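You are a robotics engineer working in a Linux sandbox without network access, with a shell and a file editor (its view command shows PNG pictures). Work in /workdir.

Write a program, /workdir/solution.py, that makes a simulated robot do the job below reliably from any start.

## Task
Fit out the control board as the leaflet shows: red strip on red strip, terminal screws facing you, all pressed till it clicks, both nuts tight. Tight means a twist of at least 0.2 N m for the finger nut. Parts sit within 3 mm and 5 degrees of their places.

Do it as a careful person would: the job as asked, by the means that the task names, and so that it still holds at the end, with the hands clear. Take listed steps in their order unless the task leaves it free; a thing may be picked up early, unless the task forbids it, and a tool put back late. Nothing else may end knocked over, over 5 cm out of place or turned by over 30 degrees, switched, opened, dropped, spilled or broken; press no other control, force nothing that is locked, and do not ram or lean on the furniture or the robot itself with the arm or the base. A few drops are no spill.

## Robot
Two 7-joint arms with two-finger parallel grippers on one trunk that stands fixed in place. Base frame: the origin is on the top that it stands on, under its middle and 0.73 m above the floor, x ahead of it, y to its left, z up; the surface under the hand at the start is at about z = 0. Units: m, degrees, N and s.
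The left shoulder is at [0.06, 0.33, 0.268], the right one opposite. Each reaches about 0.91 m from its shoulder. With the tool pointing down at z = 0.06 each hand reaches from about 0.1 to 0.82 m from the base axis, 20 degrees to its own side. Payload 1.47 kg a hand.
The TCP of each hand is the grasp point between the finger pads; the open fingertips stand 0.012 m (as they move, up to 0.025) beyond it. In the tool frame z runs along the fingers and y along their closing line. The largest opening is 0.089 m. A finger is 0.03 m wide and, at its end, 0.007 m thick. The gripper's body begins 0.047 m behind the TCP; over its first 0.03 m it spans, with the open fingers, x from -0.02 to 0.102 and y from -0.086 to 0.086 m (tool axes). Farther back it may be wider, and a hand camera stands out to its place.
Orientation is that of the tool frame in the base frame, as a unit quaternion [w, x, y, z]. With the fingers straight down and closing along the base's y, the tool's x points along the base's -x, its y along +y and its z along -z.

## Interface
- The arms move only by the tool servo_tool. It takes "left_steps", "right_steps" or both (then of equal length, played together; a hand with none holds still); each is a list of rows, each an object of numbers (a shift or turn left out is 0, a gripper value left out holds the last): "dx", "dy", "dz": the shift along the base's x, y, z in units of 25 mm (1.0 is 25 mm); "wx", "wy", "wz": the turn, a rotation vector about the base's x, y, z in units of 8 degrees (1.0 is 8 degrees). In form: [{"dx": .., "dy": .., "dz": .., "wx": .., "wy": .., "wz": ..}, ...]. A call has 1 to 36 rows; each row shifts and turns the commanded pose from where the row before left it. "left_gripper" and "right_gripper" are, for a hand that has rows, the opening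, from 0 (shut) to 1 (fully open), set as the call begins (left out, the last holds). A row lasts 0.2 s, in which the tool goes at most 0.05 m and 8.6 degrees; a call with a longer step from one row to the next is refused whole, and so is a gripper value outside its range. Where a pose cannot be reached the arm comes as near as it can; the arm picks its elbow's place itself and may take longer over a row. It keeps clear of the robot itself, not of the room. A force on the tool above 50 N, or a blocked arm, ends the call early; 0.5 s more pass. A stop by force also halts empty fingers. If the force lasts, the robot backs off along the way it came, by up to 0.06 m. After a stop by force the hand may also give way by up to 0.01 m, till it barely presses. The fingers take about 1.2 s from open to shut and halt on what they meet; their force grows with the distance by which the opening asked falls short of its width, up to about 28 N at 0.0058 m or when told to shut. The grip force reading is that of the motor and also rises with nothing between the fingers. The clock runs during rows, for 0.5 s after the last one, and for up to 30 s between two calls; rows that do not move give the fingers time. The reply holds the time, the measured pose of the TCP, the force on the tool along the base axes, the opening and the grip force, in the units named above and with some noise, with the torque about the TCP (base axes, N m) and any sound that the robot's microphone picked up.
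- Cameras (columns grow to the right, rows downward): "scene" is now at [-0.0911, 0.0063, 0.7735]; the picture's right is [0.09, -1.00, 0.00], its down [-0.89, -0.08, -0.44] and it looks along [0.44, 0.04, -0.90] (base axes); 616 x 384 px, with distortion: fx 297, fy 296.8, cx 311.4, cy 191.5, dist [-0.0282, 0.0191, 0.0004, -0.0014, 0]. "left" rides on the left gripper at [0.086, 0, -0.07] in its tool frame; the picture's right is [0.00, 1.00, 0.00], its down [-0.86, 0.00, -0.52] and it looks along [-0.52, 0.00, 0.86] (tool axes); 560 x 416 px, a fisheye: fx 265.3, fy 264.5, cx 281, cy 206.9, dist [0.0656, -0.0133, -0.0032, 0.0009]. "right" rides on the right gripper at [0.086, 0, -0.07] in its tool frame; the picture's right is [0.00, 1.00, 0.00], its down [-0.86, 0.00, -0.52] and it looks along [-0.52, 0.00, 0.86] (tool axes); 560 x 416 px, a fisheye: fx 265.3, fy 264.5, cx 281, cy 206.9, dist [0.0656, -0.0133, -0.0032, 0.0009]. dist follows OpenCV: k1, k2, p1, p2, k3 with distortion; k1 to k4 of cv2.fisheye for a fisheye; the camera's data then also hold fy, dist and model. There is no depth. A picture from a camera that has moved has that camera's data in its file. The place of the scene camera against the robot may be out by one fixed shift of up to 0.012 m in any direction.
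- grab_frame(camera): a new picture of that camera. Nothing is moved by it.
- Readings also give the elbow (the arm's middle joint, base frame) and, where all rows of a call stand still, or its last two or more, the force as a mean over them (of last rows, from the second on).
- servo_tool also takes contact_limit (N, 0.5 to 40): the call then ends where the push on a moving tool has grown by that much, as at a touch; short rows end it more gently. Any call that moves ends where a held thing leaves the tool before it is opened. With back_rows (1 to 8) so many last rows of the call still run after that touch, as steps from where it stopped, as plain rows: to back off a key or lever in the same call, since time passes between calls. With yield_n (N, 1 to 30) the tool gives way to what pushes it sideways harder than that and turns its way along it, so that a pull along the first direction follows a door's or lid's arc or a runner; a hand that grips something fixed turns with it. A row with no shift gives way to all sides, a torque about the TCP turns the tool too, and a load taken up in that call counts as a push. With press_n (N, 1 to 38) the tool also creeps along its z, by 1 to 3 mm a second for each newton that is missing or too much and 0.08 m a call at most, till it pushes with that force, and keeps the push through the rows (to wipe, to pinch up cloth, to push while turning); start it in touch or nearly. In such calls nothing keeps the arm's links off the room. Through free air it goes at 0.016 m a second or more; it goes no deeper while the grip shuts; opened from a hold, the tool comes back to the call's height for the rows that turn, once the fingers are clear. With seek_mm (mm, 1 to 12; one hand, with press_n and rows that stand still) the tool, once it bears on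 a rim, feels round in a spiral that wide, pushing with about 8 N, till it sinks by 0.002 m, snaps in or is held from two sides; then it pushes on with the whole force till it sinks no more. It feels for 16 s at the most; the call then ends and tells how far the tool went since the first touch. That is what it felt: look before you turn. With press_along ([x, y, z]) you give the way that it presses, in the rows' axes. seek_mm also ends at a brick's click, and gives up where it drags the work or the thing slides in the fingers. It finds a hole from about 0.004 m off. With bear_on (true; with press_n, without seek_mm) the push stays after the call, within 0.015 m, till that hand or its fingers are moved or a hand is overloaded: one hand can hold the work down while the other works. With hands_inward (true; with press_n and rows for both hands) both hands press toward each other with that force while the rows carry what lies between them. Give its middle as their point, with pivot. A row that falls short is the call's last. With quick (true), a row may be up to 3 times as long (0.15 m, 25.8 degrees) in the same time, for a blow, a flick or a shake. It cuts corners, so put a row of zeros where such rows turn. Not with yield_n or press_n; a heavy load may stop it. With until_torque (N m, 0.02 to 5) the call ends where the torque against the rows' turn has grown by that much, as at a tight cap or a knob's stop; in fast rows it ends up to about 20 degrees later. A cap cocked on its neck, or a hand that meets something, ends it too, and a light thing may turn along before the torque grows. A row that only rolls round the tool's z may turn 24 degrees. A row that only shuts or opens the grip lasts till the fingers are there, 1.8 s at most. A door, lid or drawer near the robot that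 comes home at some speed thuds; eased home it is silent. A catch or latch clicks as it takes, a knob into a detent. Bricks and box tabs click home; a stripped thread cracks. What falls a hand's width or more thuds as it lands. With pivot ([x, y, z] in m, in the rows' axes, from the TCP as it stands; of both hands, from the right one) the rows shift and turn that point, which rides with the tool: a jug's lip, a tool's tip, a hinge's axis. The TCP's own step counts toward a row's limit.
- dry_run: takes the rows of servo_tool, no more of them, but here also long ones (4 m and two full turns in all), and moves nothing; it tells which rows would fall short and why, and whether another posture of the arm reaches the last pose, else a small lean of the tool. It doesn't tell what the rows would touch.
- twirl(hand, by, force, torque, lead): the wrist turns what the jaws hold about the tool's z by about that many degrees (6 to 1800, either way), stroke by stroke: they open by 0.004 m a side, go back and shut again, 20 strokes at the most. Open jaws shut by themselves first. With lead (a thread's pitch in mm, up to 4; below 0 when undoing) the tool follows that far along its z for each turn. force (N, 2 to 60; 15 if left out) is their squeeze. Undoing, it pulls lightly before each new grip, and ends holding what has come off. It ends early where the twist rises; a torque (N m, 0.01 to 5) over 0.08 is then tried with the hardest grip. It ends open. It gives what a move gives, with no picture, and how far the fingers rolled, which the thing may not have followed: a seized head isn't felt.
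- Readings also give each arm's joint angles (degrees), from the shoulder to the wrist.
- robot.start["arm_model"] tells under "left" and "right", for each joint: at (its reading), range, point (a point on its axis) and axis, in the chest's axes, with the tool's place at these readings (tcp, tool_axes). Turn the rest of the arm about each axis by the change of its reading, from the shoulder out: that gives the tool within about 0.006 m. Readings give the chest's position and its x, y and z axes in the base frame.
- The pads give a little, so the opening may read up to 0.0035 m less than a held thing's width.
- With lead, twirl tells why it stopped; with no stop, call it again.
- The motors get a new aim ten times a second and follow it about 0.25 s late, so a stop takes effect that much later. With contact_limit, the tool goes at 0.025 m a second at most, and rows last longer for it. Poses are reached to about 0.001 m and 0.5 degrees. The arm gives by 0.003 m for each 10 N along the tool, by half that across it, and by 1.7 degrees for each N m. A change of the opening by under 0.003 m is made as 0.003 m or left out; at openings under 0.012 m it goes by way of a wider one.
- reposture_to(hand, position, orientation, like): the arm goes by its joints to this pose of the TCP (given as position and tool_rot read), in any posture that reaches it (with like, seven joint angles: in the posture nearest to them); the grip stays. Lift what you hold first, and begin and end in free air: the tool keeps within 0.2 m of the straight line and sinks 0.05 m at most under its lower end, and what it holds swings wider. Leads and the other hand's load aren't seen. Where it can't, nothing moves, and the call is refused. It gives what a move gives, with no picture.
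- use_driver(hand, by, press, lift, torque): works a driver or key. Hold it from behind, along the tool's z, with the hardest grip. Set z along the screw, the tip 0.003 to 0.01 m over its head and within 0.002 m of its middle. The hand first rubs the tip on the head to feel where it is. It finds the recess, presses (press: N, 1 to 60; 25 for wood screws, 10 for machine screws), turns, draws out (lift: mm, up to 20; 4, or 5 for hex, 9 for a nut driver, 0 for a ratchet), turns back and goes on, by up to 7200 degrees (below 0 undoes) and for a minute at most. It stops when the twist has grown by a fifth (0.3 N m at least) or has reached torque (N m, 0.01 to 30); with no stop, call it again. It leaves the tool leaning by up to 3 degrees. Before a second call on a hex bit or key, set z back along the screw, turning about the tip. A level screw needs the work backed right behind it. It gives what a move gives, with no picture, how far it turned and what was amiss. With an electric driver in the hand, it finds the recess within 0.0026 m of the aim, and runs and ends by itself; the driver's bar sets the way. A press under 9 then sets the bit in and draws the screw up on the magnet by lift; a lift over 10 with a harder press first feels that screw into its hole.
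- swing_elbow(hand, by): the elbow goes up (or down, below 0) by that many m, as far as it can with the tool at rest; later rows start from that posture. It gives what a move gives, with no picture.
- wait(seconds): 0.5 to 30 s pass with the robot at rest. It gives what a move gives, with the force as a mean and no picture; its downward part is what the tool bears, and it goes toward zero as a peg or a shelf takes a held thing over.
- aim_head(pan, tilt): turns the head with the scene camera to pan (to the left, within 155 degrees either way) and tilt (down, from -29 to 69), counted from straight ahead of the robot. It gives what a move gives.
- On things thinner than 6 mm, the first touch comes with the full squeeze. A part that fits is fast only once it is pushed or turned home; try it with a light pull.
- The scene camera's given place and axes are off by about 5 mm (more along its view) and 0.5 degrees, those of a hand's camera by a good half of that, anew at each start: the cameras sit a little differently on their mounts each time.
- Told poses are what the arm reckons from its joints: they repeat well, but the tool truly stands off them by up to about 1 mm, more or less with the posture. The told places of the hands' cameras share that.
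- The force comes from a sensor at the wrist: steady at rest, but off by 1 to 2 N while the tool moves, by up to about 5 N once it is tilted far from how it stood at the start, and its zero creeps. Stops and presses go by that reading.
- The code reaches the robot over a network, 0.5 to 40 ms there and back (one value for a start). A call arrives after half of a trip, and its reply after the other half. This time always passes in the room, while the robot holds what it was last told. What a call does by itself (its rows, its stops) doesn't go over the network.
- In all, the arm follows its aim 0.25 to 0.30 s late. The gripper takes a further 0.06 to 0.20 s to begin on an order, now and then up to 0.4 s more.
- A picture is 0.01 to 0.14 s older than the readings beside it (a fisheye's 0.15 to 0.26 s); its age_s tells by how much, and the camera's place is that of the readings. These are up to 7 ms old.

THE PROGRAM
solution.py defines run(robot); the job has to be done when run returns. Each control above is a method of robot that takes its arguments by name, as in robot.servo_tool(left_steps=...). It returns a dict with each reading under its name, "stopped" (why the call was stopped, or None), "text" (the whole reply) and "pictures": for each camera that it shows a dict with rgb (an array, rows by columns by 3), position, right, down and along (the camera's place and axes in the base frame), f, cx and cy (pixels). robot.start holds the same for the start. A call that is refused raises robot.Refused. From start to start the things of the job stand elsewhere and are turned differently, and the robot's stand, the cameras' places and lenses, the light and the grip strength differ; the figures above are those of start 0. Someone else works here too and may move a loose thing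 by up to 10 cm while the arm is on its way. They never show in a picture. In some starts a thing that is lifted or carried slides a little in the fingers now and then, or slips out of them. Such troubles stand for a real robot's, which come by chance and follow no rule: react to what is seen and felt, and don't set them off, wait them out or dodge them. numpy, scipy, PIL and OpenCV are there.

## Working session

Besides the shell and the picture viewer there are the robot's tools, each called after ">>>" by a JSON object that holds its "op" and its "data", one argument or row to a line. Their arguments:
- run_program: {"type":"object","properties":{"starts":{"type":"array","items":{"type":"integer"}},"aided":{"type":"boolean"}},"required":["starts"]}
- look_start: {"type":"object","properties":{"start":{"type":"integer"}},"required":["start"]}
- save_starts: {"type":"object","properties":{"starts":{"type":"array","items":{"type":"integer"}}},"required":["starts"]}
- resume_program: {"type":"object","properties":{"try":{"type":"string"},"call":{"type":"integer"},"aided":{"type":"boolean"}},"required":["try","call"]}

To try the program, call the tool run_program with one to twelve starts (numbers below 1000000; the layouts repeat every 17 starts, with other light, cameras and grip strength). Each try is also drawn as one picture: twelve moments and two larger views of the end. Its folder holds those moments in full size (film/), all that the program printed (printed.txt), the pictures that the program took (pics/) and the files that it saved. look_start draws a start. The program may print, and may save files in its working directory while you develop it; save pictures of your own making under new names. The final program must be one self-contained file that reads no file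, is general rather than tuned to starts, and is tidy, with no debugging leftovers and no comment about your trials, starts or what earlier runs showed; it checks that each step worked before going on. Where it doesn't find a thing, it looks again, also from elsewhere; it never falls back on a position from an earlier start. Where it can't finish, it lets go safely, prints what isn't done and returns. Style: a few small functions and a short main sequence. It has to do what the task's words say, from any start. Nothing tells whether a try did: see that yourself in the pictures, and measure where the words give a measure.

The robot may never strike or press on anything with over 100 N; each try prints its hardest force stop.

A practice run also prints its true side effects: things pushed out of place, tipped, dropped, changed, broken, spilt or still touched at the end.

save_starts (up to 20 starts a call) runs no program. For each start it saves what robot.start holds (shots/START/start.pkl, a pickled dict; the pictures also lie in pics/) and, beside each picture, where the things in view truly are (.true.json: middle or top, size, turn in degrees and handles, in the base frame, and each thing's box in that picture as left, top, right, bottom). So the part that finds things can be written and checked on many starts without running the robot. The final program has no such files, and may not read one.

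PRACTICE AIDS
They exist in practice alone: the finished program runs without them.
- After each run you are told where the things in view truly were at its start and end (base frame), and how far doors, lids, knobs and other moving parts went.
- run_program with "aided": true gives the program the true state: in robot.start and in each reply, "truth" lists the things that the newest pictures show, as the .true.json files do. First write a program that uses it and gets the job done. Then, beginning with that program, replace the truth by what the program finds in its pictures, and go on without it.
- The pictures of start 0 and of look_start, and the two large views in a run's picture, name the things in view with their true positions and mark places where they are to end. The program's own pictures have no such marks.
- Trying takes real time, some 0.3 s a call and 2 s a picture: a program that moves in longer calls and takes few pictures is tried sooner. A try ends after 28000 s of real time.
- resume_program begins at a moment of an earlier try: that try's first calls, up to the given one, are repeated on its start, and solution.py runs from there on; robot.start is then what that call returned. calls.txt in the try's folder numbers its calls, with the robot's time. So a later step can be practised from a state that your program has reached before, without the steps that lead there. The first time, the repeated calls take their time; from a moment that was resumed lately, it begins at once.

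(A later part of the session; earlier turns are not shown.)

```bash
cd /workdir; cat runs/023_start19/detail.txt | head -50; cat dev/hook.py; cat dev/x9.py; cat dev/mk.sh
```

```text
survey of the table: 'generator' object is not subscriptable
   Traceback (most recent call last):
     File "solution.py", line 1924, in persist
       return task()
     File "solution.py", line 1942, in <lambda>
       persist(bench, lambda: prepare(bench))
                              ~~~~~~~^^^^^^^
     File "solution.py", line 2049, in g
       try: out = f(*a, **k); ok = True; return out
                  ~^^^^^^^^^
     File "solution.py", line 1211, in prepare
       bench.board, bench.fitted = spot_board(bench), [(BOARD, pose())]
                                   ~~~~~~~~~~^^^^^^^
     File "solution.py", line 1098, in spot_board
       _, match, placed = best(search(Patch(view, middle, 0.36, Z, 0.003), BOARD, poses, slide=0.3))
                               ~~~~~~^^^^^^^^^^^^^^^^^^^^^^^^^^^^^^^^^^^^^^^^^^^^^^^^^^^^^^^^^^^^^^
     File "solution.py", line 2051, in g
       if after: after(ctx, ok, out, *a, **k)
                 ~~~~~^^^^^^^^^^^^^^^^^^^^^^^
     File "solution.py", line 2063, in _keep
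       def _keep(ctx, ok, out, *a, **k): _last['search'] = out and out[0][:2]; _last['patch'] = a[0]
                                                                   ~~~^^^
   TypeError: 'generator' object is not subscriptable
   
survey of the table: 'generator' object is not subscriptable
   Traceback (most recent call last):
     File "solution.py", line 1924, in persist
       return task()
     File "solution.py", line 1942, in <lambda>
       persist(bench, lambda: prepare(bench))
                              ~~~~~~~^^^^^^^
     File "solution.py", line 2049, in g
       try: out = f(*a, **k); ok = True; return out
                  ~^^^^^^^^^
     File "solution.py", line 1211, in prepare
       bench.board, bench.fitted = spot_board(bench), [(BOARD, pose())]
                                   ~~~~~~~~~~^^^^^^^
     File "solution.py", line 1098, in spot_board
       _, match, placed = best(search(Patch(view, middle, 0.36, Z, 0.003), BOARD, poses, slide=0.3))
                               ~~~~~~^^^^^^^^^^^^^^^^^^^^^^^^^^^^^^^^^^^^^^^^^^^^^^^^^^^^^^^^^^^^^^
     File "solution.py", line 2051, in g
       if after: after(ctx, ok, out, *a, **k)
                 ~~~~~^^^^^^^^^^^^^^^^^^^^^^^
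     File "solution.py", line 2063, in _keep
       def _keep(ctx, ok, out, *a, **k): _last['search'] = out and out[0][:2]; _last['patch'] = a[0]
                                                                   ~~~^^^
   TypeError: 'generator' object is not subscriptable
   
survey of the table: 'generator' object is not subscriptable
   Traceback (most recent call last):


# ======== development hook (not part of the final program)
import pickle as _pk, time as _tm, sys as _sys, io as _io, zlib as _zl
np.set_printoptions(precision=3, suppress=True, linewidth=200)
cv2.setNumThreads(1)
_say, _detail, _troubles = print, open('detail.txt', 'w'), []
def print(*a, **k):
    _say(*a, file=_detail, flush=True)
    if _sys.exc_info()[0] not in (None, Trouble): _say('  ', __import__('traceback').format_exc().replace('\n', '\n   '), file=_detail, flush=True); a = ('BUG', *a)
    if not str(a[0]).startswith((' ', '[')): _troubles.append(' '.join(map(str, a)))
class Recorder:
    def __init__(self, robot):
        self.r, self.Refused, self.start = robot, robot.Refused, robot.start
        self.f = open('log.pkl', 'wb'); self.t0 = _tm.time(); self.truth = robot.start.get('truth'); self.tag = ''; self.things = {}; self.n = 0
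        self.put('start', {}, robot.start)
    def put(self, name, args, reply):
        fr = _sys._getframe(2); stack = []
        while fr and len(stack) < 12:
            stack.append(fr.f_code.co_name); fr = fr.f_back
        reply = dict(reply)
        reply['pictures'] = {k: {**p, 'rgb': cv2.imencode('.png', np.asarray(p['rgb']))[1]} for k, p in (reply.get('pictures') or {}).items()}
        _pk.dump(dict(name=name, args=args, reply=reply, real=_tm.time() - self.t0, cpu=_tm.process_time(), stack=stack, tag=self.tag, n=self.n), self.f); self.f.flush()
    def note(self, what, **data):
        _pk.dump(dict(name='note', what=what, data=data, tag=self.tag, n=self.n), self.f); self.f.flush()
    def __getattr__(self, name):
        def call(**args):
            self.n += 1
            try: reply = getattr(self.r, name)(**args)
            except self.Refused as e:
                self.put(name, args, dict(refused=str(e))); raise
            if reply.get('truth') is not None: self.truth = reply['truth']
            self.put(name, args, reply); return reply
        return call
_NAMED = {**{k.name: k for k in KINDS}, **{k.name + '.s': k.shape for k in KINDS}, 'BOARD': BOARD, 'TRAY': TRAY}
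def _name(o): return next(k for k, v in _NAMED.items() if v is o)
def checkpoint(bench, label):
    t = bench.terrain; rec = bench.link.robot
    d = dict(board=bench.board, fitted=[(_name(s), p) for s, p in bench.fitted], scenery=[(_name(s), p) for s, p in bench.scenery], visited=bench.visited,
             parts=[(p.kind.name, p.pose) for p in bench.parts], misses=bench.misses, strange=t.strange > 0, loose=t.loose, n=rec.n,
             rng=bench.chance.bit_generator.state, aims=[a.aim for a in bench.arms], lying=[a.lying for a in bench.arms], arms=[(a.eye, a.load and (a.load[0].name, a.load[1])) for a in bench.arms], readings={k: v for k, v in bench.link.readings.items() if k not in ('pictures',)})
    if getattr(bench, '_saved', None) is not bench.views:
        bench._saved, bench._vf = bench.views, f'views_{rec.n}.pkl'
        open(bench._vf, 'wb').write(_zl.compress(_pk.dumps([{**v.__dict__, 'rgb': v.rgb.astype(np.float16)} for v in bench.views]), 1))
    d['views'] = bench._vf
    open(f'cp_{label}.pkl', 'wb').write(_zl.compress(_pk.dumps(d), 1))
    print(f'[{label}] call {rec.n} t={bench.link.readings["time_s"]:.0f} real={_tm.time() - rec.t0:.0f} cpu={_tm.process_time():.0f}', flush=True)
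def restore(bench, folder, label, readings=False):
    d = _pk.loads(_zl.decompress(open(f'{folder}/cp_{label}.pkl', 'rb').read()))
    bench.board, bench.visited, bench.misses = d['board'], d['visited'], d['misses']
    bench.fitted, bench.scenery = ([(_NAMED[s], p) for s, p in d[k]] for k in ('fitted', 'scenery'))
    bench.parts = [Part(_NAMED[k], p) for k, p in d['parts']]
    bench.redraw(); bench.terrain.set_strange(d['strange']); bench.terrain.loose = d['loose']
    for a, (eye, load) in zip(bench.arms, d['arms']): a.eye, a.load = eye, load and (_NAMED[load[0]], load[1])
    bench.views = []
    for v in _pk.loads(_zl.decompress(open(f'{folder}/{d["views"]}', 'rb').read())):
        w = View.__new__(View); w.__dict__.update(v); w.rgb = w.rgb.astype(np.float32); bench.views.append(w)
    if readings: bench.link.readings = d['readings']
    return d
def _sheet(name, patches, *scenes):
    rows = []
    for scene in ((), *scenes):
        row = []
        for P in patches:
            k = max(1, 300 // P.size); im = np.clip(cv2.resize(P.rgb * (.5 + .5 * P.usable[..., None]).astype(np.float32), None, fx=k, fy=k, interpolation=cv2.INTER_CUBIC), 0, 255)
            im = (255 * (im / 255) ** .7).astype(np.uint8)[:, :, ::-1].copy()
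            if scene:
                t = P.render(scene, k)[0]; e = (t != np.roll(t, 1, 0)) | (t != np.roll(t, 1, 1)); im[e] = im[e] * .4 + np.array([255, 255, 0]) * .6
            row.append(cv2.resize(im, (300, 300), interpolation=cv2.INTER_AREA))
        rows.append(np.hstack(row))
    cv2.imwrite(name, np.hstack(rows), [cv2.IMWRITE_JPEG_QUALITY, 90])
_gauge = gauge
def gauge(holder, views, *a, **k):
    before = holder.load[1]; rec = holder.link.robot
    rec.note('gauge', side=holder.side, kind=holder.load[0].name, grip=before, hands=[(x.tool, x.opening) for x in (holder, holder.other)], eyes={x.side: x.eye for x in (holder, holder.other)})
    try: return _gauge(holder, views, *a, **k)
    finally:
        if holder.load:
            kind, grip = holder.load; c = pose(place=carry(before, kind.shape.middle))
            print('   gauge', rec.n, holder.side, offset(c, grip @ inv(before) @ c).round(1))
            _sheet(f'g_{rec.n:04d}.jpg', [Patch(v, holder.held.middle, kind.shape.radius * 1.8, past_fingers=False) for v in views], [holder.held.item, holder.fingers, holder.other.fingers])
_take = take
def take(bench, arm, hold, part):
    print('   take', bench.link.robot.n, part.kind.name, (part.middle / MM).round(), arm.side, hold.purpose, 'pitch', round(math.degrees(math.asin(hold.tool[2, 0]))), flush=True)
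    return _take(bench, arm, hold, part)
_study = study
def study(bench, point, kind, rigour):
    views, g = _study(bench, point, kind, rigour)
    print('   study', bench.link.robot.n, kind.name, (point / MM).round(), 'views', len(views), [(p.kind.name[:6], round(p.score), round(float(p.match), 2)) for p in g[:3]])
    return views, g
_drag = drag
def drag(bench, arm, hold, part):
    print('   drag', bench.link.robot.n, part.kind.name, (part.middle / MM).round(), arm.side)
    return _drag(bench, arm, hold, part)
def _wrap(name, before=None, after=None):
    f = globals()[name]
    def g(*a, **k):
        ctx = before(*a, **k) if before else None; out = ok = None
        try: out = f(*a, **k); ok = True; return out
        finally:
            if after: after(ctx, ok, out, *a, **k)
    globals()[name] = g
def _st(arm, seat):
    d = (arm.held.pose - seat)[:3, 3] / MM
    return f'{d.round(1)} tool{(arm.tool[:3, :2].T @ d).round(1)} F{arm.reading("ft_force").round(0)} o{arm.opening / MM:.1f}'
_wrap('enter', lambda arm, *a: arm.link.robot.n, lambda n, ok, out, arm, seat, *a: print('   enter', n, arm.side, 'ok' if ok else 'FAIL', 'pecks', (arm.link.robot.n - n + 1) // 3, _st(arm, seat), flush=True))
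def _fin(n, ok, out, arm, seat): print('   finish', n, 'ok' if ok else 'FAIL', 'calls', arm.link.robot.n - n, arm.load and _st(arm, seat), flush=True)
for _n in ('press_home', 'slide_home', 'screw_home'):
    _old = globals()[_n]; _wrap(_n, lambda arm, *a: arm.link.robot.n, _fin)
    for _s in LEAFLET:
        if _s.finish is _old: _s.finish = globals()[_n]
_last = {}
def _keep(ctx, ok, out, *a, **k): _last['search'] = out and out[0][:2]; _last['patch'] = a[0]
_wrap('search', None, _keep)
def _tb(b, ok, out, bench, arm, point):
    rec = bench.link.robot; rec.note('board', pose=bench.board, side=arm.side, load=arm.load and (arm.load[0].name, arm.load[1]), eye=arm.eye)
    at = pose(b[:3, :3], point); print('   track', rec.n, offset(at, bench.board @ inv(b) @ at)[[0, 1, 5]].round(1), 'match', round(_last['search'][1], 2), flush=True)
_wrap('track_board', lambda bench, *a: bench.board, _tb)
def _cp(bench, task, step=None): step and checkpoint(bench, f's{next(i for i, s in enumerate(LEAFLET) if s is step)}')
_wrap('persist', _cp)
def _prep(ctx, ok, out, bench): bench.link.robot.note('prepared', board=bench.board, eyes={a.side: a.eye for a in bench.arms})
_wrap('prepare', None, _prep)
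_run = run
def run(robot):
    robot = Recorder(robot)
    try: _run(robot)
    finally:
        _say(len(_troubles), 'troubles;', _troubles and _troubles[-1][:150], 'calls', robot.n, 'real', round(_tm.time() - robot.t0), 'cpu', round(_tm.process_time()), 'MB', __import__('resource').getrusage(0).ru_maxrss // 1024)
        print('[END] calls', robot.n, 'real', round(_tm.time() - robot.t0), 'cpu', round(_tm.process_time()))

# ---- stress test of the recovery: parts are let go on purpose (development only)
import random as _rnd
ATTEMPTS = 7
_x = dict(pending=0, rng=None)
def _drop(arm):
    _x['pending'] -= 1
    print('   DROP', arm.link.robot.n, arm.load[0].name, (arm.held.middle / MM).round(), flush=True)
    arm.set_opening(arm.opening + 0.012); arm.set_opening(0)
    raise Trouble('TEST drop')
_swing = Arm.swing_to
def _swing_to(self, goal, joints):
    if self.load and _x['pending'] > 0 and _x['rng'].random() < 0.55:
        mid = self.joints + _x['rng'].uniform(0.3, 1) * (joints - self.joints)
        _swing(self, self.chain(mid)[0], mid); _drop(self)
    _swing(self, goal, joints)
Arm.swing_to = _swing_to
_enter0 = enter
def enter(arm, *a):
    if _x['pending'] > 0:
        arm.glide(shift(_x['rng'].uniform(-.012, .012), _x['rng'].uniform(-.012, .012)) @ turn(Z, 0) @ arm.aim); _drop(arm)
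    return _enter0(arm, *a)
_persist0 = persist
def persist(bench, task, step=None):
    if _x['rng'] is None: _x['rng'] = _rnd.Random(str(bench.link.readings['right_position']) + str(bench.link.readings['left_position']))
    if step:
        k = next(i for i, s in enumerate(LEAFLET) if s is step)
        _x['pending'] = int(_x['rng'].random() < {6: .6, 13: .5, 14: .5, 15: 1, 16: .5, 17: .5}.get(k, .2))
    try: return _persist0(bench, task, step)
    except Trouble as t:
        print('GAVE UP', t)
        with contextlib.suppress(Trouble): empty_hands(bench, None)
#!/bin/bash
# usage: mk.sh [extra dev files]
cd /workdir/dev; cat src/*.py "$@" > ../solution.py
```

```bash
cd /workdir/dev; wc -l src/*; cat src/a_geom.py src/b_models.py
```

```text
  148 src/a_geom.py
  201 src/b_models.py
  270 src/c_view.py
  403 src/d_arm.py
  198 src/e_bench.py
  168 src/f_find.py
  142 src/g_plan.py
  208 src/h_handle.py
  155 src/i_fit.py
   57 src/j_main.py
 1950 total
import collections
import contextlib
import functools
import itertools
import math
import re
from dataclasses import dataclass

import cv2
import numpy as np
from scipy.spatial.transform import Rotation

MM = 0.001
X, Y, Z = np.eye(3)
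inv, norm = np.linalg.inv, np.linalg.norm


# ---------------------------------------------------------------- poses (4 x 4 matrices)

def pose(axes=np.eye(3), place=(0, 0, 0)):
    matrix = np.eye(4)
    matrix[:3, :3], matrix[:3, 3] = axes, place
    return matrix


def shift(x=0.0, y=0.0, z=0.0):
    return pose(place=(x, y, z))


def turn(axis, degrees):
    return pose(cv2.Rodrigues(math.radians(degrees) * axis)[0])


def nudge(six):
    """Pose from a shift (mm) and a rotation vector (degrees)."""
    return pose(cv2.Rodrigues(np.radians(six[3:]).astype(float))[0], np.asarray(six[:3]) * MM)


def offset(start, end):
    """Shift (mm) and rotation vector (degrees) from one pose to another, in the first one's axes."""
    step = inv(start) @ end
    return np.r_[step[:3, 3] / MM, np.degrees(Rotation.from_matrix(step[:3, :3]).as_rotvec())]


def is_near(one, other, tolerance):
    """Whether two poses differ by less than so many millimetres and degrees."""
    return norm(offset(one, other).reshape(2, 3), axis=1).max() < tolerance


def carry(matrix, points):
    return np.asarray(points) @ matrix[:3, :3].T + matrix[:3, 3]


def about(point, motion):
    """The same motion, with its turn made round a point."""
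    return shift(*point) @ motion @ shift(*-np.asarray(point))


def unit(vector):
    return vector / norm(vector, axis=-1, keepdims=True)


def distance_to(points, start, end):
    """The least distance of some points from a line segment."""
    share = np.clip((points - start) @ (end - start) / norm(end - start) ** 2, 0, 1)
    return norm(points - start - share[:, None] * (end - start), axis=1).min()


def crossing(starts, points):
    """Where the lines from some starts through some points come nearest to each other."""
    across = [np.eye(3) * 1.002 - np.outer(line, line) for line in unit(np.subtract(points, starts))]
    return np.linalg.solve(sum(across), sum(map(np.dot, across, points)))


def is_apart(point, others, distance):
    """Whether a point, seen from above, lies farther than some distance from all others."""
    return all(norm((point - other)[:2]) > distance for other in others)


def bearing(vector):
    return math.degrees(math.atan2(vector[1], vector[0]))


def wrap(degrees):
    return (degrees + 180) % 360 - 180


def pointing_down(place, camera_side, pitch=0):
    """Tool pose with the fingers down and the camera toward a bearing; a pitch raises the camera."""
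    return shift(*place) @ turn(Z, camera_side + 180) @ turn(Y, 180 + pitch)


# ---------------------------------------------------------------- solid models (sizes in mm)

@dataclass
class Solid:
    """A convex body: its corners, and its faces as rows of outward normal and minus distance."""
    material: str
    corners: np.ndarray
    planes: np.ndarray

    def moved(self, matrix):
        return Solid(self.material, carry(matrix, self.corners), self.planes @ inv(matrix))

    def points(self, spacing):
        """A grid of points over the faces of the solid's bounding box."""
        axes = [np.linspace(low, high, 2 + int((high - low) / spacing))
                for low, high in zip(self.corners.min(0), self.corners.max(0))]
        grid = np.stack(np.meshgrid(*axes), -1).reshape(-1, 3)
        return grid[((grid == grid.min(0)) | (grid == grid.max(0))).any(1)]


def prism(material, outline, low, high):
    outline = np.asarray(outline, float) * MM
    normals = unit(np.cross(np.c_[np.roll(outline, -1, 0) - outline, 0 * outline[:, 0]], Z))
    sides = np.c_[normals, -(normals[:, :2] * outline).sum(1)]
    corners = np.array([[x, y, z * MM] for z in (low, high) for x, y in outline])
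    return Solid(material, corners, np.vstack([sides, [0, 0, 1, -high * MM], [0, 0, -1, low * MM]]))


def box(material, length, width, low, high, x=0, y=0):
    outline = np.array([[-1, -1], [1, -1], [1, 1], [-1, 1]]) * [length / 2, width / 2]
    return prism(material, outline + [x, y], low, high)


def rod(material, diameter, low, high, x=0, y=0, sides=16):
    angles = np.arange(sides) * 2 * np.pi / sides
    return prism(material, np.c_[np.cos(angles), np.sin(angles)] * diameter / 2 + [x, y], low, high)


def walls(material, length, width, wall, low, high, x=0, y=0):
    """The four walls round a rectangular pocket, by their outer size."""
    return ([box(material, length, wall, low, high, x, y + side * (width - wall) / 2) for side in (-1, 1)]
            + [box(material, wall, width, low, high, x + side * (length - wall) / 2, y) for side in (-1, 1)])


class Shape:
    """Solids in one frame. Faces of one material that look the same way share a tint."""

    def __init__(self, solids):
        self.solids = solids
        self.corners = np.vstack([solid.corners for solid in solids])
        self.middle = (self.corners.min(0) + self.corners.max(0)) / 2
        self.radius = norm(self.corners - self.middle, axis=1).max()
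        index = {}
        self.tints = [np.array([index.setdefault((solid.material, *np.round(plane[:3] * 0.9)), len(index))
                                for plane in solid.planes]) for solid in solids]
        self.materials = [key[0] for key in index]


# ---------------------------------------------------------------- the kit
# A part's frame lies in the middle of its foot, with the axes that it has when fitted. The board's
# frame lies under its middle, x away from the robot and y to the left.

PCB_TOP, SOCKET_TOP, RAIL_TOP, STUD_TOP = 10.4, 18.4, 14.4, 52.6
DRIVER_SOCKETS = [(34, y) for y in (70, 42, 14, -14, -42, -70)]
RADIO_SOCKET = (-6, -42)
FUSE_SOCKETS = [(-36, y) for y in (72, 46, 20)]
TERMINAL_SOCKETS = [(-40, y) for y in (-14, -42, -70)]
STUDS = [(34, 96), (34, -96)]


def board_shape():
    def header(x, y, row):
        return (walls('red', 21.8, 4.4, 1.25, PCB_TOP, SOCKET_TOP, x, y + row)
                + walls('black', 21.8, 4.4, 1.25, PCB_TOP, SOCKET_TOP, x, y - row)
                + [box('black', 21.8, 2 * row - 4.4, PCB_TOP, SOCKET_TOP, x, y)])

    solids = [box('purple', 138, 211.5, 0, 6.8), box('pcb', 127, 178, 6.8, PCB_TOP),
              box('metal', 12, 14, PCB_TOP, 15.9, -2.2, 79), box('black', 16, 16, PCB_TOP, 11.9, -3.4, 24.2),
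              box('black', 7, 9, PCB_TOP, 11.9, -3.9, 51.3), *header(*RADIO_SOCKET, 8.89)]
    for side, stud in zip((1, -1), STUDS):
        solids += [box('purple', 132, 17, 6.8, RAIL_TOP, 0, side * 97.5), box('purple', 2.5, 178, 6.8, 12.5, side * 64.7),
                   rod('metal', 5.4, RAIL_TOP, STUD_TOP, *stud, sides=8)]
    for (x, y), label in zip(DRIVER_SOCKETS, ['blue'] * 4 + ['gold'] * 2):
        solids += [*header(x, y, 6.35), rod('white', 6.7, 16.3, 16.6, 53.9, y, sides=8),
                   box(label, 6.5, 16, PCB_TOP, PCB_TOP + 0.1, 17.3, y)]
    for (x, y), label in zip(FUSE_SOCKETS, ('red', 'blue', 'yellow')):
        solids += [*walls('black', 21, 7.6, 2.2, PCB_TOP, 18.9, x, y),
                   box(label, 8.6, 18.2, PCB_TOP, PCB_TOP + 0.1, -53.9, y)]
    for x, y in TERMINAL_SOCKETS:
        solids += walls('green', 11, 18, 1.6, PCB_TOP, SOCKET_TOP, x, y)
    return Shape(solids)


def tray_shape():
    """The grey plate with empty pockets that lies beside the board."""
    return Shape([box('grey', 89, 145, 0, 4)] + [wall for y in (-50, 0, 50) for wall in (
        walls('grey', 21, 7.6, 2.2, 4, 12, -25, y) + walls('grey', 11, 18, 1.6, 4, 12, 28, y))])


def module_solids(row, material):
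    solids = [box(material, 20.2, 2 * row - 2.4, 8.2, 10.3)]
    for side, strip in ((1, 'red'), (-1, 'black')):
        solids += [box(strip, 20.2, 2.4, 6.1, 10.3, 0, side * row)]
        solids += [box('pin', 0.7, 0.7, 0, 10.6, 2.54 * x, side * row) for x in np.arange(-3.5, 4)]
    return solids


def driver_shape(colour):
    fins = [box(colour, 1.25, 10.1, 12.4, 23, 2.57 * x) for x in np.arange(-2.5, 3)]
    return Shape(module_solids(6.35, 'black') + [box(colour, 14.1, 10.1, 10.3, 12.4)] + fins)


def radio_shape():
    return Shape(module_solids(8.89, 'blue') + [box('metal', 13.3, 12.9, 10.3, 13.6, -2.2)])


def fuse_shape(colour):
    return Shape([box(colour, 18.3, 4, 6.5, 17), box(colour, 19, 5.1, 17, 18.9)]
                 + [box('metal', 5, 0.7, 0, 6.5, x) for x in (-4.6, 4.6)])


def terminal_shape():
    screws = [rod('metal', 4.6, 0, 6.3, -15.3, y, sides=8).moved(turn(Y, 90) @ turn(X, 180)) for y in (-3.9, 3.9)]
    holes = [box('black', 4.4, 4.4, 20.6, 20.7, -0.4, y) for y in (-3.9, 3.9)]
    return Shape([box('green', 12.3, 15, 7.9, 20.6), box('green', 6.7, 14.1, 0, 7.9)] + screws + holes)


def pillar_shape():
    return Shape([rod('orange', 14, 0, 26), rod('hole', 6.9, -0.05, 26.05)])


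def nut_shape():
    return Shape([rod('black', 25.7, 5, 13.2), rod('black', 14, 0, 5), rod('hole', 6.4, -0.05, 13.25)])


def bridge_shape():
    corner = np.array([[22, 100.7], [20.4, 104.4], [16.7, 106]])
    outline = np.vstack([corner, corner[::-1] * [-1, 1], -corner, corner[::-1] * [1, -1]])
    return Shape([prism('grey', outline, 0, 3.8)] + [rod('hole', 7.3, 3.8, 3.9, 0, y) for _, y in STUDS]
                 + [solid for y in (-41, 0, 41)
                    for solid in (box('black', 40.2, 40.2, 3.8, 13.1, 0, y), rod('white', 12.3, 13.1, 13.5, 0, y))])


@dataclass(eq=False)
class Kind:
    name: str
    shape: Shape
    colour: str   # the material by which it is spotted
    rests: list   # the turns from upright in which it lies still, the commonest first
    twins: list   # the turns round its z that leave it as it was
    holds: list   # how it may be held to be fitted: the axis along which the fingers close, the fingertips' height

    def resting(self, rest, yaw=0):
        """Its pose when it lies on z = 0 with its middle over the origin."""
        turned = turn(Z, yaw) @ rest
        return shift(*-carry(turned, self.shape.middle)[:2], -carry(turned, self.shape.corners)[:, 2].min()) @ turned

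    def points(self):
        return np.vstack([solid.points(max(MM, self.shape.radius / 35)) for solid in self.shape.solids])

    def grips(self):
        """Its poses in the tool frame, with the widths there, in which it can be fitted."""
        grips = []
        for (axis, height), side in itertools.product(self.holds, (1, -1)):
            held = self.points[self.points[:, 2] > height * MM] @ axis
            place = axis * (held.max() + held.min()) / 2 + Z * (height * MM + fingertip(np.ptp(held)))
            grips.append((inv(pose(np.c_[side * np.cross(Z, axis), side * axis, -Z], place)), np.ptp(held)))
        return grips


UPRIGHT, OVERTURNED, HALF_TURN = pose(), turn(X, 180), turn(Z, 180)
ROUND = [turn(Z, angle) for angle in range(0, 360, 30)]
BOARD, TRAY = board_shape(), tray_shape()
BLUE_DRIVER, GOLD_DRIVER = (
    Kind(f'{colour} driver', driver_shape(colour), colour,
         [turn(X, 102), turn(X, -102), UPRIGHT, OVERTURNED, turn(Y, 103), turn(Y, -103)], [UPRIGHT], [(Y, 13)])
    for colour in ('blue', 'gold'))
RADIO = Kind('radio module', radio_shape(), 'blue',
             [UPRIGHT, OVERTURNED, turn(X, 80), turn(X, -80), turn(Y, 80), turn(Y, -80)], [UPRIGHT],
             [(X, 7), (Y, 7), (X, 11), (Y, 11)])
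FUSES = [Kind(f'{amps} A fuse', fuse_shape(colour), colour, [turn(X, 88), turn(Y, 88), OVERTURNED],
              [UPRIGHT, HALF_TURN], [(Y, 13)]) for amps, colour in ((10, 'red'), (15, 'blue'), (20, 'yellow'))]
TERMINAL = Kind('terminal block', terminal_shape(), 'green',
                [turn(Y, -90), turn(Y, 90), turn(X, 90), turn(X, -90), UPRIGHT, OVERTURNED], [UPRIGHT],
                [(X, 14), (Y, 14)])
PILLAR = Kind('pillar', pillar_shape(), 'orange', [UPRIGHT, turn(X, 90)], ROUND, [(X, 14)])
BRIDGE = Kind('fan bridge', bridge_shape(), 'grey', [UPRIGHT], [UPRIGHT, HALF_TURN], [(X, 1)])
NUT = Kind('finger nut', nut_shape(), 'black', [UPRIGHT, OVERTURNED, turn(X, 90), turn(X, 40)], ROUND,
           [(X, 4), (X, 9.5)])
KINDS = [BLUE_DRIVER, GOLD_DRIVER, RADIO, *FUSES, TERMINAL, PILLAR, BRIDGE, NUT]


@dataclass(eq=False)
class Part:
    kind: Kind
    pose: np.ndarray
    score: float = 0.0  # how much of the pictures (mm2) it explains
    match: float = 0.0  # how well (0 to 1) it and its surroundings look

    def lies_like(self, other):
        return self.kind is other.kind and any(norm(offset(self.pose @ twin, other.pose)[3:]) < 35
                                               for twin in self.kind.twins)

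    @property
    def middle(self):
        return carry(self.pose, self.kind.shape.middle)

    @property
    def item(self):
        return self.kind.shape, self.pose


# ---------------------------------------------------------------- the gripper (tool frame)

FULL_OPENING = 0.0888
CAMERA_MOUNT = shift(0.086, 0, -0.07) @ turn(Y, -31.15) @ turn(Z, 90)
PALM = [box('white', 50, 130, -70, -47), box('white', 76, 130, -140, -70), box('black', 65, 50, -110, -47, 72),
        box('black', 40, 50, -130, -72, -50), rod('white', 88, -300, -140, sides=8)]


def fingertip(opening):
    """How far the fingertips stand beyond the TCP; they swing forward as they shut."""
    return math.sqrt(0.055 ** 2 - (opening / 2 - 0.00894) ** 2) - 0.03004


@functools.lru_cache(maxsize=64)
def finger_shape(opening):
    end, gap = fingertip(opening) / MM, opening / MM / 2
    return Shape([box('black', width, outer - inner, end - back, end - front, 0, side * (gap + (inner + outer) / 2))
                  for side in (-1, 1) for width, inner, outer, front, back in (
                      (30, 0, 6.6, 0, 36), (15, 2, 12.6, 11, 42), (24, 4, 21, 37, 60), (22, 15, 45, 48, 65))])


@functools.lru_cache(maxsize=64)
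def finger_points(opening):
    return np.vstack([solid.points(2.5 * MM) for solid in finger_shape(opening).solids])


def hands_clash(one, one_opening, other, other_opening):
    """Whether two grippers at these poses would touch."""
    for (tool, opening), (facing, width) in itertools.permutations([(one, one_opening), (other, other_opening)]):
        fingers, palm = (carry(inv(tool) @ facing, points) for points in (finger_points(width), PALM_POINTS))
        for solids, points, margin in ((finger_shape(opening).solids, fingers, 0.3 * MM),
                                       (PALM, np.vstack([fingers, palm]), 6 * MM)):
            if any(((points @ solid.planes[:, :3].T + solid.planes[:, 3]).max(1) < margin).any() for solid in solids):
                return True
    return False


PALM_POINTS = np.vstack([solid.points(15 * MM) for solid in PALM[:-1]]
                        + [np.linspace(*np.split(PALM[-1].corners, 2), 9).reshape(-1, 3)])
ROBOT_BASE = Shape([rod('grey', 104, 0, 112), box('black', 136, 60, 0, 112)]
                   + [box('black', 130, 44, 0, 280 + 175 * step, -40 - 22 * step) for step in range(4)]
                   + [rod('white', diameter, 0, height, x, y) for y in (-330, 330)
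                      for diameter, height, x in ((154, 60, 68), (94, 360, 60))])
```

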